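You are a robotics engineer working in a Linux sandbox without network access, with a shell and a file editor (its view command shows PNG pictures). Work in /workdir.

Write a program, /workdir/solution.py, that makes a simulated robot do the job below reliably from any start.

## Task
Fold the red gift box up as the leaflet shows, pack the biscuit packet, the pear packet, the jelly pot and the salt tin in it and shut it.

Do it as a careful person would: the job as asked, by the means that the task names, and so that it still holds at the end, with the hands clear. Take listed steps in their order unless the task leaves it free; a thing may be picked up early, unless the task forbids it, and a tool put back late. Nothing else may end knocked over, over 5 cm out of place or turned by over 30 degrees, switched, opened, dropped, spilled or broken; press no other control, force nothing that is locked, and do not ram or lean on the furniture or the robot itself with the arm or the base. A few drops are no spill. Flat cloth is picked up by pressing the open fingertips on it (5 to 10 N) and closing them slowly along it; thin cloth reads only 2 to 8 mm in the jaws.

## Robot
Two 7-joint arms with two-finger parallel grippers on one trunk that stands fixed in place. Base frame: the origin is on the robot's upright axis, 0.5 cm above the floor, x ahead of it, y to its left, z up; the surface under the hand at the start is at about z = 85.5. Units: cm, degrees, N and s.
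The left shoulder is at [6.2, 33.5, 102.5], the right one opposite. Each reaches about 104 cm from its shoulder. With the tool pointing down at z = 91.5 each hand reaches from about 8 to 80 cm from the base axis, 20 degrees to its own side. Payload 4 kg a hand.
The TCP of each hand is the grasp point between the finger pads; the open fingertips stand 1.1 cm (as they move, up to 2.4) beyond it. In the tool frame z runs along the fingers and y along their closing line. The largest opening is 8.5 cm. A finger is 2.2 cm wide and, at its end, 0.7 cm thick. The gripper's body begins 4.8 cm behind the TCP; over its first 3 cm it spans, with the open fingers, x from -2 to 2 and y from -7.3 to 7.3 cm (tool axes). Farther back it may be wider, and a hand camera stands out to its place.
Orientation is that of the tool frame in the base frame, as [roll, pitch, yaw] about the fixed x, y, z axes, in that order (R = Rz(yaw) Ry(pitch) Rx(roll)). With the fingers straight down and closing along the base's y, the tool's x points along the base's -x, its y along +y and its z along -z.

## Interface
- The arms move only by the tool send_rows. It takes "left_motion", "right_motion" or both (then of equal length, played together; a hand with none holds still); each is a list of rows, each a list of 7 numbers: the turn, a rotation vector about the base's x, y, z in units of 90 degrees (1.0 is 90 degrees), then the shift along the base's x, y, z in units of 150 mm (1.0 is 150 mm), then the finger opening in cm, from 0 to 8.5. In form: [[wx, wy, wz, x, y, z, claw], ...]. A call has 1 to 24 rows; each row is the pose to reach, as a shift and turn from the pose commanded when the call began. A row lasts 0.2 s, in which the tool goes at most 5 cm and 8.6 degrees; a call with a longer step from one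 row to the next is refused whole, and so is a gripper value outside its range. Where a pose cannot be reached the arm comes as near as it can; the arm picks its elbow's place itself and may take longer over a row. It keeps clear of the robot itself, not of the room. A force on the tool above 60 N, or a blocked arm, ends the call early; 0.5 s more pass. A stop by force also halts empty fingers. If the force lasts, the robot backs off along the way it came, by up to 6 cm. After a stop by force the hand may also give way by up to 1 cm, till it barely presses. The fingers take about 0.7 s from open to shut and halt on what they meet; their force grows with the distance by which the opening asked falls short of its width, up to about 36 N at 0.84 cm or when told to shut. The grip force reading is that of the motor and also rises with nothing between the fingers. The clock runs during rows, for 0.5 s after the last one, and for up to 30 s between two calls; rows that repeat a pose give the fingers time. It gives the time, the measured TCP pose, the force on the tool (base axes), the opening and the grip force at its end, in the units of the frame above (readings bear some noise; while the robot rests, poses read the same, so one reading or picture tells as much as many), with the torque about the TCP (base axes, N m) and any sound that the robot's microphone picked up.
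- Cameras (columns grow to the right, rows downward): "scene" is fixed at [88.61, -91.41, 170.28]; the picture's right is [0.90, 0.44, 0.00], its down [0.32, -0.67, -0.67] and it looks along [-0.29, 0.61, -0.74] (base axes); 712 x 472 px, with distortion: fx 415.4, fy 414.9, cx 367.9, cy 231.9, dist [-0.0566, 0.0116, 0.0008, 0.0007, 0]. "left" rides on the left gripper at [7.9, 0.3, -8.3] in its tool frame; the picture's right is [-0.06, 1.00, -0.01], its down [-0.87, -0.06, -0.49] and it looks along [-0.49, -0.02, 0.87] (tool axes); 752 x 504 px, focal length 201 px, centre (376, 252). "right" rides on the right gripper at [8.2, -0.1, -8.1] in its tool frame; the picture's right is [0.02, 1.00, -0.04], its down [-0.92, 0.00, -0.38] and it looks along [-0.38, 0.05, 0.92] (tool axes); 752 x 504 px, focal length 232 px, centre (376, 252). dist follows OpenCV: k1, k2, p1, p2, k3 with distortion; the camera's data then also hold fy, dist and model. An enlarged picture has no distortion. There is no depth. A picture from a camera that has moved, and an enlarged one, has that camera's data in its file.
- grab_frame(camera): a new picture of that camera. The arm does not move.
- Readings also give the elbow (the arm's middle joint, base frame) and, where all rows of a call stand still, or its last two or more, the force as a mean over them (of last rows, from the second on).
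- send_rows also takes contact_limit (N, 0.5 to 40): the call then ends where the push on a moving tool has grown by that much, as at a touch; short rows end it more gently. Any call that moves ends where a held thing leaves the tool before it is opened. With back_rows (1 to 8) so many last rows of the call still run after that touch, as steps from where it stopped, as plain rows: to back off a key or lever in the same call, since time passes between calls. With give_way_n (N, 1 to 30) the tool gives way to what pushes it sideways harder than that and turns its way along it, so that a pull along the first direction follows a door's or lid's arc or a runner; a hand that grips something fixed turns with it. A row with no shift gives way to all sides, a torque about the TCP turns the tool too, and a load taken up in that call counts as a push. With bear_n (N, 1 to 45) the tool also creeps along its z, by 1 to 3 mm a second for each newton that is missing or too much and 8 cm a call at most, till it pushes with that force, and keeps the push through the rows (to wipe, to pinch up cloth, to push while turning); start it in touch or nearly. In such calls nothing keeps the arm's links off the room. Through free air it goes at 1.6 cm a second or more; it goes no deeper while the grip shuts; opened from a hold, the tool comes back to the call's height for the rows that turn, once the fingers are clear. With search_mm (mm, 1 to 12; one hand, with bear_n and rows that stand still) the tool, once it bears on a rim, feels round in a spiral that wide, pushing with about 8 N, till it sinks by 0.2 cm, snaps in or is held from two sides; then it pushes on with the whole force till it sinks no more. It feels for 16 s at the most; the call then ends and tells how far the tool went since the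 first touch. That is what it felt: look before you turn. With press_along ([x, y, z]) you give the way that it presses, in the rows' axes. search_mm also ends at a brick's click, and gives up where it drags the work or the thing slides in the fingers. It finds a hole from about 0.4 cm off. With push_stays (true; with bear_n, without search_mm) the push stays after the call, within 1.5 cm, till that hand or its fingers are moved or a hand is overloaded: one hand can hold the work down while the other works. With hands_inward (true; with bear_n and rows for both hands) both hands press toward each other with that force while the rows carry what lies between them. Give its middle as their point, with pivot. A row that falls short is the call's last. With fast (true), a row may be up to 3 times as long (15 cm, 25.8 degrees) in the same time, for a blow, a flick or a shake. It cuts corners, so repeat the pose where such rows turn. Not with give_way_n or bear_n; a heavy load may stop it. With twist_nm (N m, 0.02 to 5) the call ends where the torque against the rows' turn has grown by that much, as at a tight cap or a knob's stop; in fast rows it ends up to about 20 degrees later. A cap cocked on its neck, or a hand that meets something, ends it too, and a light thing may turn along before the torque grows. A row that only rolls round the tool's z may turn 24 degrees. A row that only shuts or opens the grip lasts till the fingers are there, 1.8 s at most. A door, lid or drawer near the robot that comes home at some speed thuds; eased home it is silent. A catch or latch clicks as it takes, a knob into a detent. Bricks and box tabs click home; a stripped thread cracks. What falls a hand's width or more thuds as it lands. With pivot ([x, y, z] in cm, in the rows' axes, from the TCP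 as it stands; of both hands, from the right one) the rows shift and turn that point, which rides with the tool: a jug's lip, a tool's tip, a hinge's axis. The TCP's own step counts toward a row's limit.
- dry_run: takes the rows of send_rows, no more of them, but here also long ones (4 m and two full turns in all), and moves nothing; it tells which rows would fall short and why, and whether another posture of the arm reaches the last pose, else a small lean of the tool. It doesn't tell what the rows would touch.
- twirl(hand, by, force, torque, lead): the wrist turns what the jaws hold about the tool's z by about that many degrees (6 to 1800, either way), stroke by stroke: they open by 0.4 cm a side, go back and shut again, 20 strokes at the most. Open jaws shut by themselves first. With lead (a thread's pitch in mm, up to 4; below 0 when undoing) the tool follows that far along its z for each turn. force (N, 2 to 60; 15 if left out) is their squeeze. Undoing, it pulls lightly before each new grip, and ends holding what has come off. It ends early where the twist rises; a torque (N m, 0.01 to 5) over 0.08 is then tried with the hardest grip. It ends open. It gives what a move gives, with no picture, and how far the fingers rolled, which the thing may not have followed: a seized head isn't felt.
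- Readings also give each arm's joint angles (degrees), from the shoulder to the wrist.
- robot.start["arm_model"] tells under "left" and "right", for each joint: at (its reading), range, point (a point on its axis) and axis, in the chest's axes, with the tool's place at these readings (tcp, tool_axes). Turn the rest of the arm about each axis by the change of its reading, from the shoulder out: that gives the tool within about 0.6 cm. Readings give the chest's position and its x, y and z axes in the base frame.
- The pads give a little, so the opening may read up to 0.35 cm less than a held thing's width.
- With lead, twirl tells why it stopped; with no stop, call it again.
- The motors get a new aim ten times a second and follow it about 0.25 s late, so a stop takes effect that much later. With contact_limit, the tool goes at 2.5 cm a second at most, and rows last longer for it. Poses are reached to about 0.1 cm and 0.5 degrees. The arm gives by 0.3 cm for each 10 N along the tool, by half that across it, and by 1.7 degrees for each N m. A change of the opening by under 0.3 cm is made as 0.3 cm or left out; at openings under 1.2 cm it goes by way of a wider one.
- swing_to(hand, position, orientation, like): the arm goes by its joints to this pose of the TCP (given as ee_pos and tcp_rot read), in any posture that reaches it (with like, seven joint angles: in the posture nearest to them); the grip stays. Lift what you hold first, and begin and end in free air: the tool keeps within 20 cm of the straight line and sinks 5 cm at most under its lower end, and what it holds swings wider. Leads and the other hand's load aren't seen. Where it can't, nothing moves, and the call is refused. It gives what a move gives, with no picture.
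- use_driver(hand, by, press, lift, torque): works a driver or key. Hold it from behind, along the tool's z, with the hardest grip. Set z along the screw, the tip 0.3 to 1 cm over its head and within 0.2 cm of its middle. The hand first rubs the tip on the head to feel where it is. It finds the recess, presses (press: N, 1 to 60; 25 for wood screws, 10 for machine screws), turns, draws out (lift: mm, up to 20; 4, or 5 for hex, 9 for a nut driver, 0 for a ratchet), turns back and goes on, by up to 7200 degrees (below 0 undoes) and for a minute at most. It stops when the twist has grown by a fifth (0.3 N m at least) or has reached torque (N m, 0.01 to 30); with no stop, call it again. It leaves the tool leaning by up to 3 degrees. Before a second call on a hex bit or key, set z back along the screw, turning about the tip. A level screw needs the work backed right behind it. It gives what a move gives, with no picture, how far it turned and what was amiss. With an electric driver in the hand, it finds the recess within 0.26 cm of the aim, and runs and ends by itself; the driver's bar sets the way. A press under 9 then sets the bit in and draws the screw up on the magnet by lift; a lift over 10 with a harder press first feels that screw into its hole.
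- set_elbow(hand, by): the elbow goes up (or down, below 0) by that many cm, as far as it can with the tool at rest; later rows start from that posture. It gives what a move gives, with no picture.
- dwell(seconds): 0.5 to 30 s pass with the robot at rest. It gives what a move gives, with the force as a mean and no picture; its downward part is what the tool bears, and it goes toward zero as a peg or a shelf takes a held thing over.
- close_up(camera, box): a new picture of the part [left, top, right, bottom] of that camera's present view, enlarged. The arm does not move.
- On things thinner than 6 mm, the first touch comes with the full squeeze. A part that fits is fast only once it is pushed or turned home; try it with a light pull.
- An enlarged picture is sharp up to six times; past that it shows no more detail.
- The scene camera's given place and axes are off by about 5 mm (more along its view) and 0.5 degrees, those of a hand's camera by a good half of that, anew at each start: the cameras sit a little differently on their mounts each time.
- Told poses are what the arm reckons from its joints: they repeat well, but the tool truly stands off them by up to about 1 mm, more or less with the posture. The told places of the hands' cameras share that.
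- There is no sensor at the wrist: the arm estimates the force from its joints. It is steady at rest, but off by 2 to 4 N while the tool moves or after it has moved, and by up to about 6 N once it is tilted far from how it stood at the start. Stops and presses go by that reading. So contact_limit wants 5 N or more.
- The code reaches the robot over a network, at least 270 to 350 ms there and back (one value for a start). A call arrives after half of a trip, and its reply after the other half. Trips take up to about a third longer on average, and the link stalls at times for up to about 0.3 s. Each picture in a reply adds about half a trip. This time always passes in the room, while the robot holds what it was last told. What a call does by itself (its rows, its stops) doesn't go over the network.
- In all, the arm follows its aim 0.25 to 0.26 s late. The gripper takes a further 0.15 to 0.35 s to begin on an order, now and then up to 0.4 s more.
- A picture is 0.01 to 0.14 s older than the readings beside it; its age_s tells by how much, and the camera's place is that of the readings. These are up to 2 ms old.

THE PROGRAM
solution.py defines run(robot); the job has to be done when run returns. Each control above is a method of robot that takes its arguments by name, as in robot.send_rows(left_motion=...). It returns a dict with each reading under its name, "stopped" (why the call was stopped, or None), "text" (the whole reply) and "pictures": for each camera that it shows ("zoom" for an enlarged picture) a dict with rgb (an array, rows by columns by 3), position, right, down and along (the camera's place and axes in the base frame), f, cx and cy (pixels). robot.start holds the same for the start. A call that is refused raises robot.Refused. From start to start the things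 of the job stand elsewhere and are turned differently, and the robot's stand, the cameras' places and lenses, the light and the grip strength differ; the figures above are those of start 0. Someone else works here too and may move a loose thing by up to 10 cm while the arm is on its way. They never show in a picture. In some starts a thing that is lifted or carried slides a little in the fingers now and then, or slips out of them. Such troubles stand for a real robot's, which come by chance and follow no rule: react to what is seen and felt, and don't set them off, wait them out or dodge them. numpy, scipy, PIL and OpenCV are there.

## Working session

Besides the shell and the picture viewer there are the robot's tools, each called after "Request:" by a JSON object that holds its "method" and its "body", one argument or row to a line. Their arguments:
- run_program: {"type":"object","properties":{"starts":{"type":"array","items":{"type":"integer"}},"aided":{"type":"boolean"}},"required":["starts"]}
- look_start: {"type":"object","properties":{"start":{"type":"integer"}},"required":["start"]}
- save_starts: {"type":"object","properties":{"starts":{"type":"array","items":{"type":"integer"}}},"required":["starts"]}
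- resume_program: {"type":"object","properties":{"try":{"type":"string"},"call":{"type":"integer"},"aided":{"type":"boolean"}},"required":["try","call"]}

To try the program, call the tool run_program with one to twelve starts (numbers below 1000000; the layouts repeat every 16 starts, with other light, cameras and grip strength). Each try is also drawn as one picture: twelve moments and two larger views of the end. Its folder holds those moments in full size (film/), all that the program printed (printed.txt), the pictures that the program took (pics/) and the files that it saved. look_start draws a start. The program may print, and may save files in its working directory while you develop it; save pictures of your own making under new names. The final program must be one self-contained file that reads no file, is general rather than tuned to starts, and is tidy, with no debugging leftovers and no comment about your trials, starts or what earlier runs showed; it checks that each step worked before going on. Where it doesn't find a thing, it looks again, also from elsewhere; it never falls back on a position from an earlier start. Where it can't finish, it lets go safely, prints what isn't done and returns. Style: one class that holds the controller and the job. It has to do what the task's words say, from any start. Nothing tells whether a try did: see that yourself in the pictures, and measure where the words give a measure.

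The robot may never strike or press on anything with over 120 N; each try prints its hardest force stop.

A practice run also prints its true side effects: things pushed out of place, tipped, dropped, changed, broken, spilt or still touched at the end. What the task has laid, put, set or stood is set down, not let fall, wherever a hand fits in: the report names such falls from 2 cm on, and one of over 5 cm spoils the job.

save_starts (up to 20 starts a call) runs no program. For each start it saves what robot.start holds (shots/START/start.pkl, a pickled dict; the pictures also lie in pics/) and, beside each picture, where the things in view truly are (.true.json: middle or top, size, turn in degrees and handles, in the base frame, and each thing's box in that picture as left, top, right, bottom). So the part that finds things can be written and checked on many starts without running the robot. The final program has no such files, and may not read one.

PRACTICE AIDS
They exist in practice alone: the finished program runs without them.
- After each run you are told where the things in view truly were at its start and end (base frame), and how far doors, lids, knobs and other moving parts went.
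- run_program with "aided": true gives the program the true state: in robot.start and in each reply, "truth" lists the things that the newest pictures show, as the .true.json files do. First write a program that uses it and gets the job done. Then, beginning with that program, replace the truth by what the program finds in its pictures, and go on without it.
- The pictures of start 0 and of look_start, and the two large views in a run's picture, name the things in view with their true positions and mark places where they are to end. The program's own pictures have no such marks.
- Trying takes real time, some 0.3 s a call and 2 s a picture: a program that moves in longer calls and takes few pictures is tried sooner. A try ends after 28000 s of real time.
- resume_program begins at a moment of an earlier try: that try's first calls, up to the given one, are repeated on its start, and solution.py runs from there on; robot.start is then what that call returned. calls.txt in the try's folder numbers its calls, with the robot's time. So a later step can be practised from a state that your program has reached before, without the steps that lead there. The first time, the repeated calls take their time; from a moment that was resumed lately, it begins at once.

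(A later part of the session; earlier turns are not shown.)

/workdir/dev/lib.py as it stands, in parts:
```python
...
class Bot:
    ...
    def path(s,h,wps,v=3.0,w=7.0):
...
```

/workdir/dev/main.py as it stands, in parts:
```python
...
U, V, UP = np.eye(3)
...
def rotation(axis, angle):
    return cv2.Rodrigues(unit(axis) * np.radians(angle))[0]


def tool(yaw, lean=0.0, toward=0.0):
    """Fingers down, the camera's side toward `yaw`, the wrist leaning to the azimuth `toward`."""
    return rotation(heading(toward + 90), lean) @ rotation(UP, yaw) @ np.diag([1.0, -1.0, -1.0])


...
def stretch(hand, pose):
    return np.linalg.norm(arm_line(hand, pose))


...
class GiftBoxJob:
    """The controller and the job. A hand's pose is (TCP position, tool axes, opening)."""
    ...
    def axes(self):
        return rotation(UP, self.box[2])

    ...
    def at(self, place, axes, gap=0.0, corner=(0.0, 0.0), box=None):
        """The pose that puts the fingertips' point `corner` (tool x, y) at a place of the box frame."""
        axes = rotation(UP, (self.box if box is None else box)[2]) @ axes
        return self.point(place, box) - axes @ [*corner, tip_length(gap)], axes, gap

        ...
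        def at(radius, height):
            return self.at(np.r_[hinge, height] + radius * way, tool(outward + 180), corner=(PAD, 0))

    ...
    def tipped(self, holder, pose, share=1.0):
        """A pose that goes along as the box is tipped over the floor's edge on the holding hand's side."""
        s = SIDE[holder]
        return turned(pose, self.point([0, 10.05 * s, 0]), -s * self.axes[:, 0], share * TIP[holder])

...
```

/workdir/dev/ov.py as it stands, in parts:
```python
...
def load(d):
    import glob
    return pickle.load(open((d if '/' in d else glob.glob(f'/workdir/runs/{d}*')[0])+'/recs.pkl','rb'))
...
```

```bash
cd /workdir && grep -n "raise_back\|raise_side" runs/067_start113/log.txt | head -3; W=220 J=1 ./lg 067_start113 70 160
```

```text
75:68 raise_back/travel r[11.4,-9.9,6.4] F[-2,-1,0] g6.04 D64 J[4,52,22,58,-23,107,-8]
76:69 raise_back r[8.5,-9.8,2.4] F[0,0,0] g6.04 D61 J[6,51,22,69,-23,98,-6]
77:70 raise_back/grip r[8.2,-9.8,2.0] F[-1,-1,1] g0.19 D61 J[6,51,22,69,-23,98,-6]
70 raise_back/grip r[8.2,-9.8,2.0] F[-1,-1,1] g0.19 D61 J[6,51,22,69,-23,98,-6]
71 raise_back r[5.3,-9.9,2.8] F[1,-1,2] g0.19 D30 J[75,20,62,137,19,9,-60] BW=66
73 raise_back r[6.7,-9.9,2.9] F[-5,-1,4] g0.19 D46 J[22,25,25,104,-14,55,-15] BW=32
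74 release_ear/grip r[6.7,-9.8,3.4] F[-2,0,0] g6.0 D46 J[22,25,25,104,-14,55,-15]
75 raise_back/release_ear r[7.0,-9.8,8.3] F[0,0,-1] g6.0 D49 J[23,21,26,99,-11,64,-17]
LOOK [0.02, -0.12, 0.44] moved [-0.1, 0.1, -0.5] [('BW', 31, 31.1)]
79 raise_back/travel r[9.3,-9.9,7.8] F[-1,0,1] g6.0 D60 J[8,41,22,73,-20,95,-9]
80 raise_back r[7.1,-9.8,3.2] F[-2,-1,1] g6.0 D56 J[9,41,21,81,-20,86,-8]
81 raise_back/grip r[6.8,-9.8,2.7] F[-2,-1,1] g0.19 D56 J[10,41,21,82,-20,86,-8]
82 let_go/ease l[-0.5,4.0,0.8] F[0,1,8] g0.0 D57 J[31,46,-1,80,-42,57,-63]
83 raise_back/let_go l[-0.7,6.4,9.5] F[-1,0,-1] g0.0 D59 J[30,39,1,75,-39,68,-69]
84 park/travel l[-7.0,24.0,16.1] F[-1,1,0] g0.0 D48 J[13,12,-13,100,-12,48,32]
85 raise_back r[4.3,-9.8,2.1] F[0,0,2] g0.19 D29 J[76,21,62,138,25,8,-69] FW=89 BW=89
86 raise_back/press r[4.2,-9.7,2.0] F[-2,-2,30] g0.19 D28 J[79,23,64,140,25,6,-70] BW=92
STANDS True 91.8
LOOK [0.14, 0.13, 0.04] moved [-0.1, 0.0, -0.6] []
90 sweep_ear/travel l[-11.3,12.5,10.1] F[-1,1,1] g0.0 D46 J[35,16,-3,105,-16,44,-52]
91 sweep_ear l[-10.3,11.3,1.8] F[-1,1,2] g0.0 D43 J[35,25,-5,110,-19,30,-49]
92 sweep_ear/crease l[-3.0,6.6,3.0] F[0,3,-1] g0.0 D51 J[41,32,-2,93,-16,38,-56] FW=84 LFE=150
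93 crease/wait FW=80 LFE=148
94 sweep_ear/crease l[-3.6,13.6,8.8] F[-1,0,0] g0.0 D51 J[32,26,-2,93,-16,47,-50] LFE=88
LOOK [0.22, 0.04, 0.16] moved [-0.0, 0.1, -0.1] [('LFE', 90, 87.5)]
97 square_front/travel l[-10.0,5.0,8.7] F[0,1,0] g0.0 D47 J[50,20,-6,102,9,39,-37] box[0.2,0.0,0.2]t0
98 square_front l[-8.6,5.0,4.2] F[-2,2,0] g0.0 D46 J[50,25,-6,103,10,32,-37] box[0.2,0.0,0.2]t0
99 square_front l[-7.1,5.0,4.2] F[-2,1,1] g0.0 D48 J[49,27,-6,101,10,33,-36] FW=89 box[0.2,0.0,0.2]t0
100 square_front l[-9.0,4.9,9.6] F[-1,1,1] g0.0 D48 J[49,21,-7,99,9,41,-36] box[0.2,0.0,0.2]t0
101 push_wing_back/travel l[1.2,13.4,11.6] F[-1,0,0] g0.0 D48 J[6,27,-34,98,-6,28,37] box[0.2,0.0,0.2]t0
102 push_wing_back l[8.6,12.6,11.6] F[-2,3,0] g0.0 D55 J[13,35,-29,83,-3,34,34] RO=2 LID=-6 LW=-44 box[0.2,0.0,0.2]t1
104 push_wing_back l[3.3,13.5,11.6] F[-1,1,1] g0.0 D50 J[8,29,-33,95,-5,30,36] LW=-22 box[0.2,0.0,0.2]t0
105 travel l[0.0,19.0,10.0] F[-1,0,0] g0.0 D50 J[-11,38,-36,94,-32,45,30] box[0.2,0.0,0.2]t0
106 travel l[0.0,19.0,10.0] F[-1,0,2] g0.0 D50 J[1,34,-17,94,-46,51,41] box[0.2,0.0,0.2]t0
108 look/locate LID=-1 box[0.2,0.0,0.5]t0
LOOK [0.22, 0.03, 0.45] moved [0.0, 0.0, -0.3] []
109 sweep_ear/travel l[7.1,15.8,10.3] F[-2,1,1] g0.0 D57 J[8,41,-15,79,-42,53,31] box[0.2,0.0,0.5]t0
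110 sweep_ear l[8.4,13.0,3.1] F[0,2,0] g0.0 D56 J[11,48,-16,81,-46,45,37] box[0.2,0.0,0.5]t0
111 sweep_ear l[2.4,12.5,3.2] F[-1,2,0] g0.0 D48 J[29,33,0,100,-51,31,-13] LBE=69 box[0.2,0.0,0.5]t0
112 sweep_ear/press r[4.5,-9.8,1.7] F[0,0,18] g0.19 D28 J[78,23,63,140,25,6,-69] box[0.2,0.0,0.5]t0
113 sweep_ear/crease l[3.2,6.5,3.7] F[-3,1,0] g0.0 D55 J[61,38,28,86,-31,41,-68] LBE=149 RBE=89 box[0.4,0.1,-0.5]t0
114 crease/wait LBE=146 box[0.5,0.2,-0.5]t0
115 sweep_ear/crease l[3.7,13.6,9.0] F[-2,2,0] g0.0 D51 J[23,31,-2,93,-46,41,-3] LFE=72 LBE=91 box[0.5,0.2,-0.5]t0
LOOK [0.11, 0.03, 0.57] moved [0.4, -0.0, -1.1] [('LBE', 90, 91.2)]
118 raise_side/ease r[4.3,-10.0,1.9] F[-1,-1,-1] g0.19 D29 J[76,21,62,139,25,8,-69] BW=90 LBE=86
119 raise_side/travel l[-0.3,21.9,12.6] F[-2,-2,0] g0.0 D62 J[1,42,-25,65,-15,73,106] box[-2.5,-2.7,-0.4]t1
120 raise_side r[4.4,-10.4,1.9] F[0,0,0] g0.19 D26 J[53,17,47,143,24,-11,-66] BW=92 RO=14 RBE=96 box[-1.1,-1.3,8.6]t15
121 raise_side/press r[4.3,-10.3,1.7] F[1,0,10] g0.19 D26 J[52,18,46,143,24,-12,-66] box[-1.2,-1.4,8.6]t15
122 raise_side l[-0.4,21.2,4.9] F[-1,0,1] g0.0 D59 J[1,46,-25,72,-15,62,110] box[-1.2,-1.4,8.6]t15
123 raise_side/crease l[-0.4,9.0,9.5] F[-1,2,0] g0.0 D59 J[12,42,-26,72,-14,60,97] LO=82 LFE=88 LBE=89 box[-1.2,-1.4,8.6]t15
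125 raise_side/crease l[-0.3,18.5,16.2] F[-2,1,0] g0.0 D63 J[4,40,-25,62,-15,75,102] FW=82 box[-1.2,-1.4,8.6]t15
126 raise_side/ease r[4.3,-10.3,1.7] F[0,-1,3] g0.19 D26 J[53,18,47,143,24,-12,-65] box[-1.2,-1.4,8.6]t15
127 raise_side r[4.4,-9.9,1.7] F[-1,-1,-1] g0.19 D31 J[70,25,56,133,18,8,-63] BW=90 RO=4 box[-1.1,-0.8,7.6]t0
128 raise_side/press r[4.3,-9.9,1.7] F[0,-3,16] g0.19 D31 J[72,26,58,134,18,6,-64] box[-1.1,-0.8,7.6]t0
STANDS True 91.1
130 slacken_back/press r[4.3,-9.9,1.7] F[1,-2,8] g0.19 D31 J[71,25,57,134,18,7,-64] box[-1.1,-0.8,7.6]t0
131 slacken_back/ease r[4.3,-9.8,1.7] F[1,-1,0] g0.19 D31 J[70,25,56,134,18,8,-63] box[-1.1,-0.8,7.6]t0
132 raise_side/slacken_back r[4.4,-9.9,1.9] F[0,-1,0] g0.19 D33 J[62,22,48,130,17,14,-59] BW=86 box[-1.1,-0.8,6.6]t0
133 slacken_back/press r[4.4,-9.9,1.9] F[-2,-2,8] g0.19 D33 J[62,22,48,130,17,14,-59] box[-1.1,-0.8,6.6]t0
134 roll_side/travel l[1.3,22.5,7.9] F[-1,2,1] g4.14 D54 J[13,34,-5,86,-29,46,31] box[-1.0,-0.9,6.6]t0
135 roll_side l[1.4,13.0,7.3] F[-2,2,1] g4.14 D54 J[15,36,-11,87,-37,44,34] LT=3 LI=2 box[-1.0,-0.9,6.6]t0
136 roll_side l[1.5,8.5,5.4] F[-2,3,7] g4.29/1.6 D53 J[19,38,-12,89,-38,39,33] LO=91 LFE=97 LT=75 LBE=107 LI=22 box[-1.1,-1.0,7.6]t0
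137 roll_side l[1.7,9.1,4.0] F[-3,16,15] g4.22/1.2 D53 J[56,36,20,89,-14,33,-8] LO=88 LFE=89 LT=77 LBE=89 LI=70 LW=-14 box[-1.0,-1.4,6.6]t0
138 roll_side l[1.7,9.1,3.9] F[-2,12,17] g3.46/1.7 D53 J[56,36,20,90,-14,33,-7] LI=80 box[-1.0,-1.4,6.6]t0
139 roll_side l[1.6,9.3,3.8] F[-1,8,17] g2.62 D53 J[56,36,20,90,-13,33,-7] LI=92 box[-1.0,-1.4,6.6]t0
140 roll_side l[1.6,9.1,3.8] F[1,2,16] g1.94/4.8 D53 J[56,35,20,90,-14,32,-7] LI=96 box[-1.0,-1.4,6.6]t0
141 roll_side l[1.7,9.1,3.8] F[1,-1,15] g1.44/8.7 D53 J[55,35,19,90,-14,33,-6] LI=99 box[-1.1,-1.3,6.6]t0
142 roll_side l[1.9,9.2,3.8] F[5,-3,15] g0.91 D53 J[55,35,20,90,-15,33,-7] LT=75 RBE=93 LI=102 box[-1.0,-0.7,5.6]t0
143 let_go/grip l[1.7,9.9,3.9] F[2,2,17] g2.43 D53 J[56,36,21,89,-13,34,-7] box[-1.0,-0.8,5.6]t0
144 roll_side/let_go l[-0.5,9.9,12.0] F[-1,1,0] g2.43 D56 J[59,29,23,83,-8,49,-10] LT=44 LI=59 LW=-17 box[-1.2,-0.8,7.6]t0
145 raise_side/ease r[4.4,-9.9,1.8] F[-1,0,0] g0.19 D33 J[62,22,48,130,16,14,-59] box[-1.1,-0.8,6.6]t0
146 raise_side/travel l[-0.4,21.9,12.7] F[-1,1,0] g0.0 D62 J[6,40,-12,66,-24,74,113] LID=1 box[-1.1,-0.8,6.6]t0
147 raise_side r[4.5,-10.4,1.8] F[1,1,0] g0.19 D27 J[38,15,30,140,17,-6,-56] RO=15 box[-0.7,-1.0,4.6]t15
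148 raise_side/press r[4.5,-10.4,1.8] F[-1,0,11] g0.19 D27 J[39,15,32,141,16,-8,-55] BW=88 box[-0.7,-1.0,4.6]t15
149 raise_side l[-0.4,21.1,4.8] F[-1,1,0] g0.0 D59 J[6,44,-14,73,-24,63,117] LO=51 box[-0.7,-1.0,4.6]t15
150 raise_side/crease l[-0.2,9.1,9.9] F[0,2,7] g0.0 D59 J[18,39,-14,73,-25,61,104] LO=72 RO=10 LFE=95 LT=57 RBE=88 LI=52 box[-0.6,-0.7,4.6]t10
152 raise_side/crease l[-0.4,18.5,16.1] F[0,0,0] g0.0 D63 J[10,38,-13,63,-23,76,107] RO=15 LT=44 RBE=92 box[-0.5,-1.0,4.6]t15
153 raise_side/ease r[4.5,-10.4,1.8] F[0,-1,2] g0.19 D27 J[38,15,30,140,17,-6,-56] box[-0.6,-0.9,4.6]t15
154 raise_side r[4.4,-9.9,1.9] F[0,0,0] g0.19 D33 J[61,21,46,130,17,15,-59] FW=84 BW=86 RO=4 box[-0.4,-0.3,2.6]t0
155 raise_side/press r[4.4,-9.8,1.8] F[-1,-2,15] g0.19 D33 J[62,22,48,130,17,14,-60] box[-0.4,-0.3,2.6]t0
STANDS True 86.7
157 roll_side/travel l[1.3,22.5,7.8] F[-1,0,1] g4.26 D54 J[20,33,6,87,-37,48,37] box[-0.4,-0.3,2.6]t0
158 roll_side l[1.5,13.0,7.3] F[-1,1,1] g4.26 D53 J[22,36,0,88,-46,47,40] LO=48 LBE=86 box[-0.4,-0.3,2.6]t0
159 roll_side l[1.7,8.7,5.6] F[1,3,7] g4.6 D53 J[26,37,-2,90,-47,41,39] LO=77 LT=68 LBE=88 LI=43 box[-0.6,-0.4,4.6]t0
160 roll_side l[1.7,9.2,4.3] F[0,15,19] g4.6 D53 J[60,36,27,89,-22,35,-1] LO=87 LT=57 LI=85 LW=-14 box[-0.8,-0.5,4.6]t0
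```

```bash
cd /workdir && W=170 ./lg 067_start115 116 172; echo; W=170 ./lg 067_start114 116 135; echo ; W=170 ./lg 063_start83 116 140 | grep -v "^LOOK"
```

```text
116 sweep_ear/crease l[3.3,6.5,4.0] F[-2,-1,0] g0.0 D63 LBE=148 box[0.3,0.1,-0.9]t0
117 crease/wait RBE=88 box[0.3,0.1,-0.9]t0
118 sweep_ear/crease l[3.7,13.6,9.3] F[0,-1,-2] g0.0 D61 LFE=86 LBE=87 box[0.3,0.1,-0.9]t0
LOOK [-0.04, -0.01, -0.31] moved [0.4, -0.1, -0.6] [('LBE', 89, 87.0)]
121 raise_side/ease r[4.1,-10.0,2.4] F[-2,0,1] g0.2 D28 BW=89
122 raise_side/travel l[-0.3,22.0,12.9] F[1,-2,-1] g0.0 D69 box[-3.4,-2.9,-0.3]t1
123 raise_side/travel l[-0.4,21.9,12.8] F[0,-2,0] g0.0 D69 box[-3.4,-2.9,-0.3]t1
124 raise_side r[4.1,-10.6,2.4] F[0,2,2] g0.2 D26 RO=14 BW=92 RBE=98 box[-1.6,-1.6,9.7]t14
125 raise_side/press r[4.1,-10.6,2.1] F[1,0,9] g0.2 D26 box[-1.5,-1.5,8.7]t15
126 raise_side l[-0.1,21.2,6.0] F[2,1,12] g0.0 D70 box[-1.5,-1.5,8.7]t15
127 raise_side/crease l[-0.4,8.9,9.4] F[-2,1,2] g0.0 D69 LFE=89 LO=83 LBE=89 box[-1.5,-1.5,8.7]t15
129 raise_side/crease l[-0.4,18.4,16.2] F[0,-2,-1] g0.0 D70 FW=88 box[-1.5,-1.5,8.7]t15
130 raise_side/ease r[4.1,-10.6,2.2] F[0,3,1] g0.2 D26 box[-1.5,-1.5,8.7]t15
131 raise_side r[4.0,-10.0,2.2] F[-1,3,1] g0.2 D31 RO=4 BW=90 RBE=96 box[-1.5,-1.0,7.7]t0
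132 raise_side/press r[4.0,-9.9,2.1] F[-2,2,14] g0.2 D31 box[-1.5,-0.9,7.7]t0
STANDS True 90.6
134 slacken_back/press r[4.0,-10.0,2.2] F[-1,1,8] g0.2 D31 box[-1.5,-0.9,7.7]t0
135 slacken_back/ease r[4.0,-10.0,2.3] F[-1,1,2] g0.2 D31 box[-1.5,-0.9,7.7]t0
136 raise_side/slacken_back r[4.2,-9.9,2.4] F[1,2,1] g0.2 D33 BW=85 box[-1.4,-0.8,6.7]t1
137 slacken_back/press r[4.1,-10.1,2.3] F[0,1,6] g0.2 D33 box[-1.4,-0.9,6.7]t0
138 roll_side/travel l[1.3,22.4,7.9] F[-1,-2,-1] g4.25 D65 box[-1.3,-0.9,6.7]t0
139 roll_side l[1.3,12.9,7.2] F[-1,0,0] g4.2 D65 LT=3 LI=2 box[-1.3,-0.9,6.7]t0
140 roll_side l[1.3,8.5,5.0] F[-1,0,2] g4.25 D64 LO=90 LT=92 LI=8 box[-1.4,-0.9,6.7]t0
141 roll_side l[1.5,9.3,4.0] F[-1,11,11] g4.25 D63 LT=104 LI=40 LW=-20 box[-1.2,-1.0,5.7]t0
142 roll_side l[1.6,9.4,3.8] F[1,8,15] g3.48/1.3 D62 LI=51 box[-1.1,-1.1,5.7]t0
143 roll_side l[1.6,9.4,3.8] F[0,6,14] g2.64/1.7 D62 LT=101 LI=63 box[-1.1,-1.1,5.7]t0
144 roll_side l[1.6,9.1,3.8] F[2,0,13] g2.0/6.2 D62 box[-1.1,-1.1,5.7]t0
145 roll_side l[1.6,9.0,3.8] F[5,-4,14] g1.43/9.4 D62 box[-1.2,-0.9,5.7]t0
146 roll_side l[1.6,9.5,4.0] F[3,-3,13] g0.84 D63 LT=74 LI=103 RBE=94 box[-1.2,-0.7,4.7]t0
147 let_go/grip l[1.6,10.0,4.0] F[2,-3,15] g2.49 D63 box[-1.1,-0.7,5.7]t0
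148 roll_side/let_go l[-0.5,9.8,11.9] F[1,-3,-2] g2.49 D65 RBE=96 box[-1.4,-0.9,6.7]t0
149 look BW=87 box[-1.4,-0.9,6.7]t0
LOOK [-0.19, -0.13, 0.49] moved [-1.4, 0.1, 6.2] []
151 seat_tabs/travel l[0.9,9.8,8.8] F[0,-3,-2] g0.0 D60
152 seat_tabs/grip l[0.9,9.8,8.8] F[0,-1,-2] g0.0 D60
153 seat_tabs l[1.0,9.8,6.8] F[-1,-2,1] g0.0 D59
154 seat_tabs/press l[0.9,9.8,6.7] F[1,-1,7] g0.0 D58
156 seat_tabs/ease l[0.9,9.8,6.7] F[-1,-2,5] g0.0 D59
157 seat_tabs/press l[0.9,9.8,6.7] F[1,-1,13] g0.0 D58
159 seat_tabs/ease l[0.9,9.8,6.7] F[2,-2,8] g0.0 D58
160 seat_tabs/press l[0.8,9.8,6.6] F[2,-1,20] g0.0 D57
162 seat_tabs/ease l[0.8,9.8,6.6] F[3,0,14] g0.0 D58
163 seat_tabs/let_go l[-1.7,10.0,14.6] F[-2,-2,-2] g0.0 D60 box[-0.4,-0.1,1.5]t1
LOOK [0.03, -0.11, -0.59] moved [-0.4, 0.2, 2.1] []
166 seat_tabs/travel l[1.1,9.8,9.0] F[-2,-2,-1] g0.0 D59
167 seat_tabs/travel l[1.0,9.8,8.6] F[-1,-2,-1] g0.0 D59
168 seat_tabs/grip l[1.0,9.8,8.6] F[-1,-2,-1] g0.0 D59
169 seat_tabs l[0.9,9.8,6.7] F[-1,0,1] g0.0 D59
170 seat_tabs/press l[0.9,9.8,6.7] F[1,0,8] g0.0 D58
172 seat_tabs/ease l[0.9,9.8,6.7] F[0,1,5] g0.0 D58

117 sweep_ear/crease l[3.7,13.6,9.0] F[0,-1,-3] g0.0 D45 LBE=90
LOOK [0.15, -0.01, 0.57] moved [-0.0, 0.0, 0.1] [('LBE', 89, 89.9)]
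120 raise_side/ease r[4.1,-9.9,0.8] F[1,-1,4] g0.2 D25 BW=90
121 raise_side/travel l[-0.3,21.9,12.7] F[-1,-1,-2] g0.0 D50 box[-2.9,0.0,-0.4]t0
122 raise_side r[3.9,-10.1,0.9] F[-1,0,8] g0.2 D26 RO=14 RBE=95 box[-1.1,-1.0,5.6]t14
123 raise_side/press r[3.9,-10.1,0.9] F[-1,1,12] g0.2 D26 box[-1.1,-1.0,5.6]t14
124 raise_side l[-0.4,21.1,4.8] F[-2,1,2] g0.0 D47 box[-1.1,-1.0,5.6]t14
125 raise_side/crease l[-0.3,8.9,9.5] F[-2,0,0] g0.0 D53 LO=88 box[-1.1,-1.0,5.6]t14
127 raise_side/crease l[-0.4,18.5,16.1] F[1,-2,-3] g0.0 D53 box[-1.1,-1.0,5.6]t14
128 raise_side/ease r[4.1,-10.1,1.0] F[0,-1,-1] g0.2 D27 box[-0.9,-1.0,5.6]t14
129 raise_side r[4.5,-9.8,0.9] F[1,0,-1] g0.2 D27 RO=1 box[-0.3,-0.4,4.6]t1
130 raise_side/press r[4.4,-9.8,0.8] F[-1,1,14] g0.2 D27 box[-0.4,-0.4,4.6]t0
STANDS True 91.1
132 slacken_back/press r[4.4,-9.8,0.8] F[-1,-1,9] g0.2 D27 box[-0.4,-0.4,4.6]t0
133 slacken_back/ease r[4.4,-9.8,0.8] F[-1,-1,2] g0.2 D27 box[-0.4,-0.4,4.6]t0
134 raise_side/slacken_back r[4.5,-9.8,1.0] F[0,-1,3] g0.2 D29 BW=86 box[-0.4,-0.4,4.6]t0
135 slacken_back/press r[4.5,-9.8,0.9] F[-1,-1,6] g0.2 D29 box[-0.4,-0.4,4.6]t0

116 travel l[0.1,19.1,10.0] F[0,0,3] g0.0 D61
119 sweep_ear/travel l[7.1,16.1,10.5] F[-1,0,1] g0.0 D67 LID=-1
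120 sweep_ear/travel l[7.1,15.7,10.1] F[-1,0,2] g0.0 D67
121 sweep_ear l[8.5,12.8,3.0] F[0,1,3] g0.0 D67
122 sweep_ear l[2.5,12.4,3.1] F[0,0,0] g0.0 D58 LBE=70
123 sweep_ear/press r[4.3,-9.9,2.0] F[0,1,17] g0.2 D27
124 sweep_ear/crease l[3.2,6.4,3.5] F[-2,1,2] g0.0 D63 RBE=88 LBE=150
126 sweep_ear/crease l[3.7,13.5,8.9] F[-1,0,0] g0.0 D61 LFE=78 LBE=91
129 raise_side/ease r[4.3,-10.0,2.2] F[0,1,0] g0.2 D28 BW=90 LBE=89
130 raise_side/travel l[-0.3,21.8,12.5] F[0,0,2] g0.0 D70 box[-3.4,-2.8,-0.1]t1
131 raise_side/travel l[-0.3,21.8,12.6] F[-1,0,0] g0.0 D70 box[-3.4,-2.8,-0.1]t1
132 raise_side/travel l[-0.4,22.0,12.7] F[-1,0,1] g0.0 D70 box[-3.4,-2.8,-0.1]t1
133 raise_side r[4.3,-10.6,2.2] F[0,0,2] g0.2 D26 RO=13 box[0.3,-0.4,-1.1]t15
134 raise_side/press r[4.2,-10.6,2.0] F[0,0,10] g0.2 D25 RO=16 RBE=86 box[0.3,-0.4,-1.1]t16
135 raise_side l[-0.2,21.2,5.7] F[1,1,10] g0.0 D70 box[0.3,-0.4,-1.1]t16
136 raise_side/crease l[-0.5,9.1,9.5] F[-2,3,2] g0.0 D70 LFE=90 LO=90 box[0.3,-0.4,-1.1]t15
138 raise_side/crease l[-0.4,18.5,16.2] F[-1,0,1] g0.0 D69 box[0.3,-0.4,-1.1]t15
139 raise_side/ease r[4.3,-10.6,2.0] F[1,1,3] g0.2 D26 box[0.3,-0.4,-1.1]t15
140 raise_side r[4.3,-10.0,2.2] F[1,0,2] g0.2 D31 RO=4 box[0.4,0.1,-2.1]t0
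```

```bash
cd /workdir/dev && cat > /tmp/a.py <<'E'
import sys; sys.path.insert(0,'/workdir/dev')
from main import *
L={0:(51,-11,0),1:(44.8,-17.8,-25),2:(42.5,-22,-9),3:(46.1,-26.4,-37),4:(57.2,-29.8,-2),5:(49.8,-20.2,19),6:(48.4,-7.6,4),7:(52.4,-7.1,4),8:(48.5,-25.3,12),9:(52.1,-17.2,-5),10:(49.6,-19.5,-32),11:(48.5,-30.5,23),12:(46.3,-19.7,4),13:(52.7,-26.4,-9),14:(54.8,-33.6,-24),15:(57.9,-8.7,6)}
j=GiftBoxJob.__new__(GiftBoxJob); j.table=85.7
for k,b in L.items():
    def D(lean,du=0,dv=0):
        j.box=np.array(b,float); j.box=j.box+j.axes@[du,dv,0]
        place = np.array([6.1, -9.85, 0]) + rotation(-V, 90) @ [2.1, 0, 2.0]
        return stretch('right',j.tipped('right',j.at(place, tool(0, lean, 180))))
    print(k,[round(D(l),1) for l in (32,36,42)],'need u for 26/27 @32:',[next((d for d in np.arange(0,15,.5) if D(32,d)>t),None) for t in (26,27)],'@36',next((d for d in np.arange(0,15,.5) if D(36,d)>27),None))
E
python3 /tmp/a.py; cat chk.py | head -40
```

```text
0 [np.float64(34.0), np.float64(31.8), np.float64(28.7)] need u for 26/27 @32: [np.float64(0.0), np.float64(0.0)] @36 0.0
1 [np.float64(23.3), np.float64(21.6), np.float64(19.4)] need u for 26/27 @32: [np.float64(4.5), np.float64(5.5)] @36 8.0
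2 [np.float64(24.1), np.float64(21.7), np.float64(18.3)] need u for 26/27 @32: [np.float64(2.5), np.float64(3.5)] @36 6.0
3 [np.float64(22.3), np.float64(20.6), np.float64(18.4)] need u for 26/27 @32: [np.float64(5.5), np.float64(7.0)] @36 9.5
4 [np.float64(41.2), np.float64(39.0), np.float64(35.7)] need u for 26/27 @32: [np.float64(0.0), np.float64(0.0)] @36 0.0
5 [np.float64(39.4), np.float64(37.3), np.float64(34.2)] need u for 26/27 @32: [np.float64(0.0), np.float64(0.0)] @36 0.0
6 [np.float64(33.2), np.float64(31.1), np.float64(27.9)] need u for 26/27 @32: [np.float64(0.0), np.float64(0.0)] @36 0.0
7 [np.float64(37.0), np.float64(34.8), np.float64(31.7)] need u for 26/27 @32: [np.float64(0.0), np.float64(0.0)] @36 0.0
8 [np.float64(37.0), np.float64(34.9), np.float64(31.8)] need u for 26/27 @32: [np.float64(0.0), np.float64(0.0)] @36 0.0
9 [np.float64(33.3), np.float64(31.1), np.float64(27.9)] need u for 26/27 @32: [np.float64(0.0), np.float64(0.0)] @36 0.0
10 [np.float64(26.5), np.float64(25.0), np.float64(23.1)] need u for 26/27 @32: [np.float64(0.0), np.float64(1.0)] @36 3.5
11 [np.float64(43.1), np.float64(41.3), np.float64(38.7)] need u for 26/27 @32: [np.float64(0.0), np.float64(0.0)] @36 0.0
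12 [np.float64(30.9), np.float64(28.6), np.float64(25.2)] need u for 26/27 @32: [np.float64(0.0), np.float64(0.0)] @36 0.0
13 [np.float64(33.9), np.float64(31.6), np.float64(28.2)] need u for 26/27 @32: [np.float64(0.0), np.float64(0.0)] @36 0.0
14 [np.float64(33.4), np.float64(31.1), np.float64(27.9)] need u for 26/27 @32: [np.float64(0.0), np.float64(0.0)] @36 0.0
15 [np.float64(42.4), np.float64(40.2), np.float64(37.0)] need u for 26/27 @32: [np.float64(0.0), np.float64(0.0)] @36 0.0
from mock import *
import os
KIN=os.environ.get('KIN','1')=='1'; SKIP=os.environ.get('SKIP','').split(','); Arm.W=np.array(eval(os.environ.get('W','[1]*7')),float)
def handpts(pose,wrist=None):
    h=pose[2]/2; P=[]
    for lo,hi in (([-1.1,h,0],[1.1,h+1.0,3.5]),([-2,h,3.5],[2,h+2.8,7]),([-2.5,0,7],[2.5,min(7.3,h+6),11]),([0,0,9],[9.5,2.5,14]),([-5.5,0,10.4],[4.5,4.5,14.4]),([-4,0,14],[4,4,38])):
        g=np.stack(np.meshgrid(*[np.linspace(a,b,max(2,int((b-a)/3)+1)) for a,b in zip(lo,hi)]),-1).reshape(-1,3); P+=[g,g*[1,-1,1]]
    return fingertip(pose)+(np.vstack(P)*[1,1,-1])@pose[1].T
def clearance(pose,points):
    h=pose[2]/2; S=(points-fingertip(pose))@pose[1]*[1,1,-1]; S[:,1]=abs(S[:,1])
    d=np.arange(0,12,0.5); wy=np.interp(d+0.25,[0,3.2,5.1,8.8,10,12],[h+0.7,h+1.3,h+3.15,6.3+0.22*h,5.8+0.3*h,4]); wx=np.interp(d,[0,3.4,3.5,8,9,12],[1.1,1.1,2,2,2.5,2.5])
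    lo=np.r_[np.c_[-wx,np.where(d<6,h,-9),d],[[2,-9,9],[-5.5,-9,10.4]]]; hi=np.r_[np.c_[wx,wy,d+0.5],[[9.5,2.5,14],[2,2.5,14.4]]]
    g=np.maximum(lo-S[:,None],S[:,None]-hi); box=np.linalg.norm(np.maximum(g,0),axis=2)+np.minimum(g.max(2),0)
    g=np.c_[np.hypot(S[:,0],S[:,1])-4.0,10.4-S[:,2],S[:,2]-38]; cyl=np.linalg.norm(np.maximum(g,0),axis=1)+np.minimum(g.max(1),0)
    return min(box.min(),cyl.min())
def check(n):
    j=sim(n); bad={}
    def note(k,v): bad[k]=max(bad.get(k,-1e9),v)
    ring=np.array([heading(a) for a in range(0,360,15)]); IP={}
    for k,(top,yaw,L,*_) in j.tt.items():
        sl=KINDS[k].slim; sh=ring if sl==1 else ring/np.abs(ring).max(1,keepdims=True)*[1,sl,0]; IP[k]=top+L/2*sh@rotation(UP,yaw).T
    F=j.point([*[(-11,-30.7),(1,-33),(-8,-31),(3,-35),(-16,-22.5),(-17,-26),(-6,-31),(-10,-35),(-24,-21.5),(-5,-33),(7,-32),(-28,-20),(-10,-23.5),(-3,-33),(-2,-37),(-8,-34)][n],0],j.blank)
    ST=np.array([F+[15*a,-b,25.5*a] for a in np.linspace(0,1,15) for b in range(0,30,2)])
    G=[[(19,17.5),(24,31)],[(9,31)],[(16,26),(18,41)],[(-3,30)],[(16,35)],[(28,17),(32,32)],[(25,27)],[(15.5,18.5),(18.5,29)],[(22,28),(27,36)],[(26,23),(19,37)],[(5,30),(7,41)],[(23,20),(30,34)],[(20,25)],[(20,26),(22,38)],[(6,30),(1.5,42)],[(23,27),(23,39)]][n]
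    GL=np.array([j.point([*g,z],j.blank)+3.8*r for g in G for z in (8.7,7,5) for r in ring])
    for t in j.robot.tr:
        h,w,q=t['h'],t['w'],t['q']; k=f"{h[0]}:{w}"; pose=t['cmd'][h]
        if t['e']>0.3: note(k+' ERR',t['e'])
        for i,l in ((0,150),(2,120),(3,143),(4,170),(5,115),(6,170)):
            if abs(q[i])>l: note(k+f' j{i+1}',abs(q[i]))
        if t.get('swing'): note(k+' swing',1)
        hp=handpts(pose); c=clearance(t['cmd'][OTHER[h]],hp)
        if c<1: note(k+' hand',-c)
        if w not in('pick','put','squeeze','carry','set_down'):
            left=[IP[x] for x in IP if x not in t['packed']]
            if left and (c:=clearance(pose,np.vstack(left)))<1: note(k+' item',-c)
        if (c:=clearance(pose,GL))<1.5: note(k+' glass',-c)
        if (c:=clearance(pose,ST))<1.5: note(k+' leaf',-c)
    bs=[];[bs.append(x) for t in j.robot.tr if t['box'] is not None and (x:=np.r_[rotation(UP,-j.blank[2])[:2,:2]@(t['box']-j.blank)[:2],t['box'][2]-j.blank[2]].round().astype(int).tolist())!=(bs[-1] if bs else [0,0,0])]
    if KIN:
```

```bash
cd /workdir && for r in 067_start114 063_start98; do grep -h "raise_back\|sweep_ear/press\|raise_side" runs/$r/log.txt | cut -c1-190 | sed -n 7,24p; echo; done; grep -h "raise_back/press" runs/06[037]*/log.txt | cut -c1-120
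```

```text
76 raise_back/release_ear r[7.0,-9.8,8.4] F[1,-1,-2] g6.01 D50 J[28,24,39,96,-16,68,9]
80 raise_back/travel r[9.5,-9.9,7.7] F[1,1,0] g6.01 D63 J[14,48,35,63,-21,104,10]
81 raise_back/travel r[9.5,-9.9,7.7] F[0,2,-1] g6.01 D63 J[4,45,13,62,-9,101,0]
82 raise_back r[7.2,-9.8,3.3] F[0,1,-2] g6.01 D60 J[5,44,12,72,-9,92,1]
83 raise_back/grip r[7.0,-9.9,2.8] F[0,1,-2] g0.2 D60 J[5,44,12,72,-9,92,1]
85 raise_back/let_go l[-0.8,6.5,9.5] F[-1,1,-1] g0.0 D53 J[39,30,3,89,-43,50,-84]
87 raise_back r[4.3,-9.8,2.2] F[1,-1,4] g0.2 D26 J[48,10,45,142,20,-1,-33] BW=90
88 raise_back/press r[4.3,-9.8,1.5] F[-1,-1,24] g0.2 D25 J[47,12,46,145,20,-7,-32] BW=92
90 raise_back/look
114 sweep_ear/press r[4.3,-9.8,0.8] F[4,1,17] g0.2 D25 J[-12,13,-24,144,-64,-17,49]
120 raise_side/ease r[4.1,-9.9,0.8] F[1,-1,4] g0.2 D25 J[-10,12,-21,143,-70,-15,55] BW=90
121 raise_side/travel l[-0.3,21.9,12.7] F[-1,-1,-2] g0.0 D50 J[19,22,-4,95,-33,53,99] box[-2.9,0.0,-0.4]t0
122 raise_side r[3.9,-10.1,0.9] F[-1,0,8] g0.2 D26 J[-53,23,-52,140,-37,-9,35] RO=14 RBE=95 box[-1.1,-1.0,5.6]t14
123 raise_side/press r[3.9,-10.1,0.9] F[-1,1,12] g0.2 D26 J[-54,23,-53,140,-36,-10,35] box[-1.1,-1.0,5.6]t14
124 raise_side l[-0.4,21.1,4.8] F[-2,1,2] g0.0 D47 J[18,28,-7,102,-38,40,107] box[-1.1,-1.0,5.6]t14
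125 raise_side/crease l[-0.3,8.9,9.5] F[-2,0,0] g0.0 D53 J[35,29,-3,89,-30,44,85] LO=88 box[-1.1,-1.0,5.6]t14
127 raise_side/crease l[-0.4,18.5,16.1] F[1,-2,-3] g0.0 D53 J[24,21,-3,89,-30,56,91] box[-1.1,-1.0,5.6]t14
128 raise_side/ease r[4.1,-10.1,1.0] F[0,-1,-1] g0.2 D27 J[-53,22,-52,139,-37,-8,34] box[-0.9,-1.0,5.6]t14

73 raise_back/release_ear r[7.0,-9.8,8.3] F[0,-2,0] g6.05 D50 J[28,24,38,97,-16,67,8]
77 raise_back/travel r[9.5,-9.9,7.6] F[0,-1,3] g6.05 D63 J[14,47,35,64,-21,103,10]
78 raise_back/travel r[9.5,-9.8,7.6] F[0,-1,3] g6.05 D63 J[4,44,12,64,-9,100,-1]
79 raise_back r[7.2,-9.9,3.1] F[1,0,2] g6.05 D59 J[4,44,12,74,-9,90,0]
80 raise_back/grip r[6.9,-9.8,2.7] F[1,0,2] g0.19 D59 J[4,44,12,74,-9,90,0]
82 raise_back/let_go l[-0.8,6.5,9.6] F[1,0,-1] g0.0 D53 J[41,31,6,89,-45,52,-83]
84 raise_back r[4.3,-9.8,2.2] F[-1,-1,9] g0.19 D26 J[48,10,45,143,19,-2,-32] BW=89
85 raise_back/press r[4.3,-9.8,1.5] F[-3,-1,27] g0.19 D25 J[46,12,45,145,19,-7,-32] BW=92
87 raise_back/look
111 sweep_ear/press r[4.3,-9.9,1.3] F[0,1,17] g0.19 D25 J[42,12,41,145,10,-7,-23]
117 raise_side/ease r[4.4,-10.0,1.4] F[-2,-1,2] g0.19 D26 J[43,11,40,143,10,-3,-23] LBE=91
118 raise_side/travel l[-0.2,20.9,12.3] F[1,-1,0] g0.0 D49 J[12,22,-15,96,-29,48,81] BW=90 box[-2.4,-0.0,0.7]t0
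119 raise_side/travel l[-0.3,21.9,12.7] F[-2,1,-1] g0.0 D50 J[9,22,-18,95,-26,50,94] box[-2.5,-0.1,0.7]t1
120 raise_side r[4.4,-10.5,1.4] F[-2,-2,2] g0.19 D26 J[-36,16,-28,140,44,-10,-47] BW=43 RO=2 RBE=74 box[0.6,0.6,-8.3]t5
121 raise_side/press r[4.4,-10.5,1.4] F[-4,-2,12] g0.19 D26 J[-34,16,-26,141,43,-12,-46] box[0.7,0.6,-8.3]t5
122 raise_side l[-0.4,21.1,4.8] F[0,1,0] g0.0 D47 J[9,29,-20,102,-28,38,100] box[0.7,0.6,-8.3]t5
123 raise_side/crease l[-0.3,8.9,9.4] F[-1,1,1] g0.0 D53 J[27,30,-15,89,-21,41,78] box[0.8,0.6,-8.3]t5
125 raise_side/crease l[-0.3,18.4,16.2] F[-1,-1,-1] g0.0 D53 J[14,22,-17,89,-24,54,86] box[0.8,0.6,-9.3]t5

92 raise_back/press r[4.1,-9.7,2.0] F[0,-1,30] g0.21 D32 J[68,24,57,133,19,11,-67] BW=92 box[-0.0,0.2,-0.5]t0
81 raise_back/press r[4.2,-9.7,1.4] F[-2,2,19] g0.2 D29 J[14,23,24,137,-9,-21,-9] FW=87 BW=92
112 raise_back/press r[4.2,-10.0,2.2] F[2,1,24] g0.2 D36 J[45,30,34,124,21,-15,-39] BW=92
80 raise_back/press r[4.1,-9.8,1.9] F[-2,0,30] g0.2 D28 J[78,22,64,140,23,5,-66] BW=92 box[0.2,0.1,-1.2]t0
82 raise_back/press r[3.9,-9.8,1.3] F[-1,-1,21] g0.2 D29 J[-45,40,-56,135,-24,-28,56] FW=89 BW=92 RO=2
80 raise_back/press r[3.9,-9.9,1.0] F[0,-4,21] g0.2 D29 J[70,32,54,138,17,-23,-46] FW=91 BW=92
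92 raise_back/press r[4.1,-9.8,2.1] F[-5,-2,27] g0.2 D33 J[63,32,48,130,23,-16,-50] RO=2 BW=92
83 raise_back/press r[4.0,-10.0,2.3] F[-2,0,28] g0.2 D28 J[-59,41,-67,135,-45,-28,76] BW=92 box[0.2,-0.0,-1.9]t0
89 raise_back/press r[4.1,-9.8,2.2] F[-3,1,26] g0.21 D28 J[36,24,27,140,-3,-25,-14] BW=92 box[0.3,-0.0,-1.4]t0
81 raise_back/press r[4.1,-9.9,1.9] F[3,-3,26] g0.2 D33 J[-70,46,-67,127,-67,-12,117] BW=92
82 raise_back/press r[4.2,-9.9,1.6] F[-2,2,23] g0.21 D25 J[-11,20,-20,143,-20,-25,20] BW=92
95 raise_back/press r[4.1,-9.9,2.2] F[-1,-2,25] g0.21 D33 J[-36,32,-33,128,-23,-22,38] BW=92
92 raise_back/press r[4.3,-9.8,2.2] F[-3,-1,28] g0.2 D28 J[36,24,28,140,-3,-25,-15] BW=92
85 raise_back/press r[4.3,-9.9,2.2] F[0,-3,26] g0.2 D29 J[18,23,30,138,-1,-21,-16] RO=2 BW=92
115 raise_back/press r[4.2,-9.9,1.6] F[3,-1,19] g0.19 D35 J[47,31,35,125,19,-16,-39] BW=92 box[0.5,0.2,-1.7]t1
84 raise_back/press r[4.2,-9.8,2.0] F[1,-1,29] g0.21 D32 J[69,25,58,133,21,10,-69] BW=92 box[0.2,0.2,-1.2]t0
96 raise_back/press r[4.3,-9.8,2.1] F[0,-3,33] g0.2 D27 J[67,22,66,142,13,2,-55] BW=92
85 raise_back/press r[4.1,-9.9,1.9] F[3,-2,27] g0.2 D33 J[-66,40,-59,128,-38,-6,86] BW=92
86 raise_back/press r[4.2,-9.8,1.7] F[-2,2,24] g0.21 D25 J[-21,22,-32,142,-25,-27,28] BW=92 RBE=89 box[-0.0,0.2,-0.1]t0
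99 raise_back/press r[4.2,-9.8,1.9] F[-1,-2,24] g0.21 D30 J[54,29,41,136,8,-22,-32] BW=92
85 raise_back/press r[4.3,-9.8,1.5] F[-3,-1,27] g0.19 D25 J[46,12,45,145,19,-7,-32] BW=92
144 raise_back/press r[4.2,-9.8,1.5] F[-4,-1,25] g0.19 D26 J[39,13,37,142,-5,-5,-10] BW=92
95 raise_back/press r[4.2,-9.8,2.2] F[-3,-1,28] g0.2 D28 J[40,24,31,139,-3,-23,-16] BW=92
95 raise_back/press r[4.2,-9.9,2.1] F[-3,-2,26] g0.2 D26 J[-11,24,-13,140,-19,-30,15] BW=92 !stops so far: 1
86 raise_back/press r[4.2,-9.7,2.0] F[-2,-2,30] g0.19 D28 J[79,23,64,140,25,6,-70] BW=92
88 raise_back/press r[4.3,-9.8,1.5] F[-1,-1,24] g0.2 D25 J[47,12,46,145,20,-7,-32] BW=92
87 raise_back/press r[4.2,-9.8,2.2] F[-1,0,33] g0.2 D27 J[69,23,69,142,9,4,-52] BW=92
88 raise_back/press r[4.0,-10.0,2.1] F[-1,1,27] g0.19 D30 J[-45,36,-55,132,-31,-21,60] BW=92 box[0.0,-0.1,-1.6]t0
86 raise_back/press r[4.1,-9.8,2.1] F[-3,-4,28] g0.2 D30 J[68,28,51,137,16,-18,-42] RO=2 BW=92
97 raise_back/press r[4.2,-9.8,2.1] F[1,-1,24] g0.2 D33 J[61,31,46,130,22,-16,-47] BW=92 box[0.1,0.3,-1.2]t0
88 raise_back/press r[4.1,-9.8,1.4] F[0,-2,21] g0.2 D29 J[-59,43,-68,135,-46,-29,79] BW=92 box[0.3,0.1,-1.0]t0
86 raise_back/press r[4.2,-9.7,2.2] F[1,-4,32] g0.19 D32 J[69,24,58,133,22,10,-69] BW=92
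117 raise_back/press r[4.1,-9.8,1.6] F[2,-1,21] g0.19 D36 J[47,31,36,125,23,-16,-42] BW=92
86 raise_back/press r[4.1,-9.8,1.8] F[1,-4,30] g0.21 D28 J[78,22,64,140,22,5,-66] BW=92 RO=2
170 raise_back/press r[4.0,-9.9,1.9] F[0,-2,28] g0.21 D31 J[74,26,61,134,2,8,-48] BW=92
200 raise_back/press r[4.1,-9.9,2.0] F[1,-3,29] g0.21 D31 J[75,25,58,134,17,9,-65] BW=92 box[0.3,0.2,-2.0]t0
```

```bash
cd /workdir/dev && cat > /tmp/a.py <<'E'
import sys,glob,json; sys.path.insert(0,'/workdir/dev')
from main import *
for k in (1,2,3,10,12):
    T={}
    for f in glob.glob(f'/workdir/shots/{k}/**/*.true.json',recursive=True):
        d=json.load(open(f)); d=d if isinstance(d,list) else d.get('things',d)
        for t in d: T[(t['name'],tuple(np.round(t.get('centre',t.get('top')),0)))]=t
    b=[t for t in T.values() if t['name']=='red gift box'][0]; R=rotation(UP,b['yaw']+90); c=np.array(b['centre'])
    print('L',k)
    for t in T.values():
        if 'gift box' in t['name'] or 'centre' not in t: continue
        p=R.T@(np.array(t['centre'])-c)
        if np.linalg.norm(p[:2]-[8,0])<48:
            s=np.array(t['size']); Q=rotation(UP,t.get('yaw',0)-b['yaw']-90)
            cs=[(p+Q@(s*[a,bb,0]/2))[:2].round(0).tolist() for a,bb in ((1,1),(1,-1),(-1,-1),(-1,1))]
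            print('  ',t['name'],p.round(1),s.round(1),cs if s.max()>12 else '')
E
python3 /tmp/a.py
```

```text
L 1
   biscuit packet [-6.4 30.3  2.5] [7.4 4.4 2.7] 
   pear packet [-10.2  40.3   2.4] [7.1 4.  2.6] 
   jelly pot [-19.8  37.1   2.7] [4.3 4.3 3.1] 
   salt tin [-15.8  27.1   2.5] [4.6 4.6 2.6] 
   serving board [-10.9  33.5   0.5] [17.4 22.1  1.2] [[2.0, 28.0], [-19.0, 22.0], [-24.0, 39.0], [-3.0, 45.0]]
   juice glass [ 4.3 42.3  4.3] [6.7 6.7 8.7] 
   juice glass [ 8.5 30.7  4.3] [6.7 6.7 8.7] 
L 2
   biscuit packet [ 6.8 28.3  2.3] [7.6 4.6 2.5] 
   pear packet [-3.1 29.3  2.3] [6.9 3.9 2.4] 
   jelly pot [ 5.9 39.6  2.8] [4.6 4.6 3.4] 
   salt tin [-1.2 41.5  2.5] [5.  5.  2.8] 
   serving board [ 3.  34.1  0.5] [17.4 22.5  1.2] [[-6.0, 23.0], [-5.0, 46.0], [12.0, 45.0], [11.0, 23.0]]
L 3
   biscuit packet [-23.7  34.8   2.4] [7.6 4.6 2.7] 
   jelly pot [-25.4  24.9   2.7] [4.7 4.7 3.1] 
   salt tin [-19.7  28.    2.4] [4.8 4.8 2.6] 
L 10
   biscuit packet [-17.2  39.2   2.3] [7.3 4.4 2.4] 
   pear packet [-15.7  29.8   2.3] [6.5 3.7 2.5] 
   jelly pot [-24.9  34.2   2.7] [4.4 4.4 3.3] 
   salt tin [-23.5  28.1   2.4] [4.7 4.7 2.7] 
   serving board [-20.8  33.    0.5] [17.2 21.9  1.2] [[-7.0, 29.0], [-28.0, 21.0], [-34.0, 37.0], [-14.0, 45.0]]
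   juice glass [ 1.4 37.1  4.2] [6.3 6.3 8.6] 
L 12
   biscuit packet [-3.1 39.9  2.5] [7.  4.2 2.8] 
   pear packet [-4.2 30.2  2.2] [7.4 4.2 2.3] 
   jelly pot [ 4.6 29.4  2.8] [4.2 4.2 3.4] 
   salt tin [ 5.8 36.6  2.5] [4.5 4.5 2.8] 
   serving board [ 0.7 33.8  0.5] [17.4 21.8  1.2] [[-8.0, 45.0], [13.0, 40.0], [10.0, 23.0], [-12.0, 28.0]]
```

```bash
cd /workdir && ls shots/3 shots/3/pics; python3 -c "
from PIL import Image
ims=[Image.open(__import__('glob').glob(f'shots/{k}/pics/*scene.png')[0]).crop((200,60,600,340)).resize((800,560)) for k in (1,2,3,10)]
m=Image.new('RGB',(1600,1120))
for i,im in enumerate(ims): m.paste(im,(i%2*800,i//2*560))
m.save('pics/m.png')"
```

```text
shots/3:
pics
start.pkl

shots/3/pics:
000_left.json
000_left.png
000_left.true.json
000_right.json
000_right.png
000_right.true.json
000_scene.json
000_scene.png
000_scene.true.json
```

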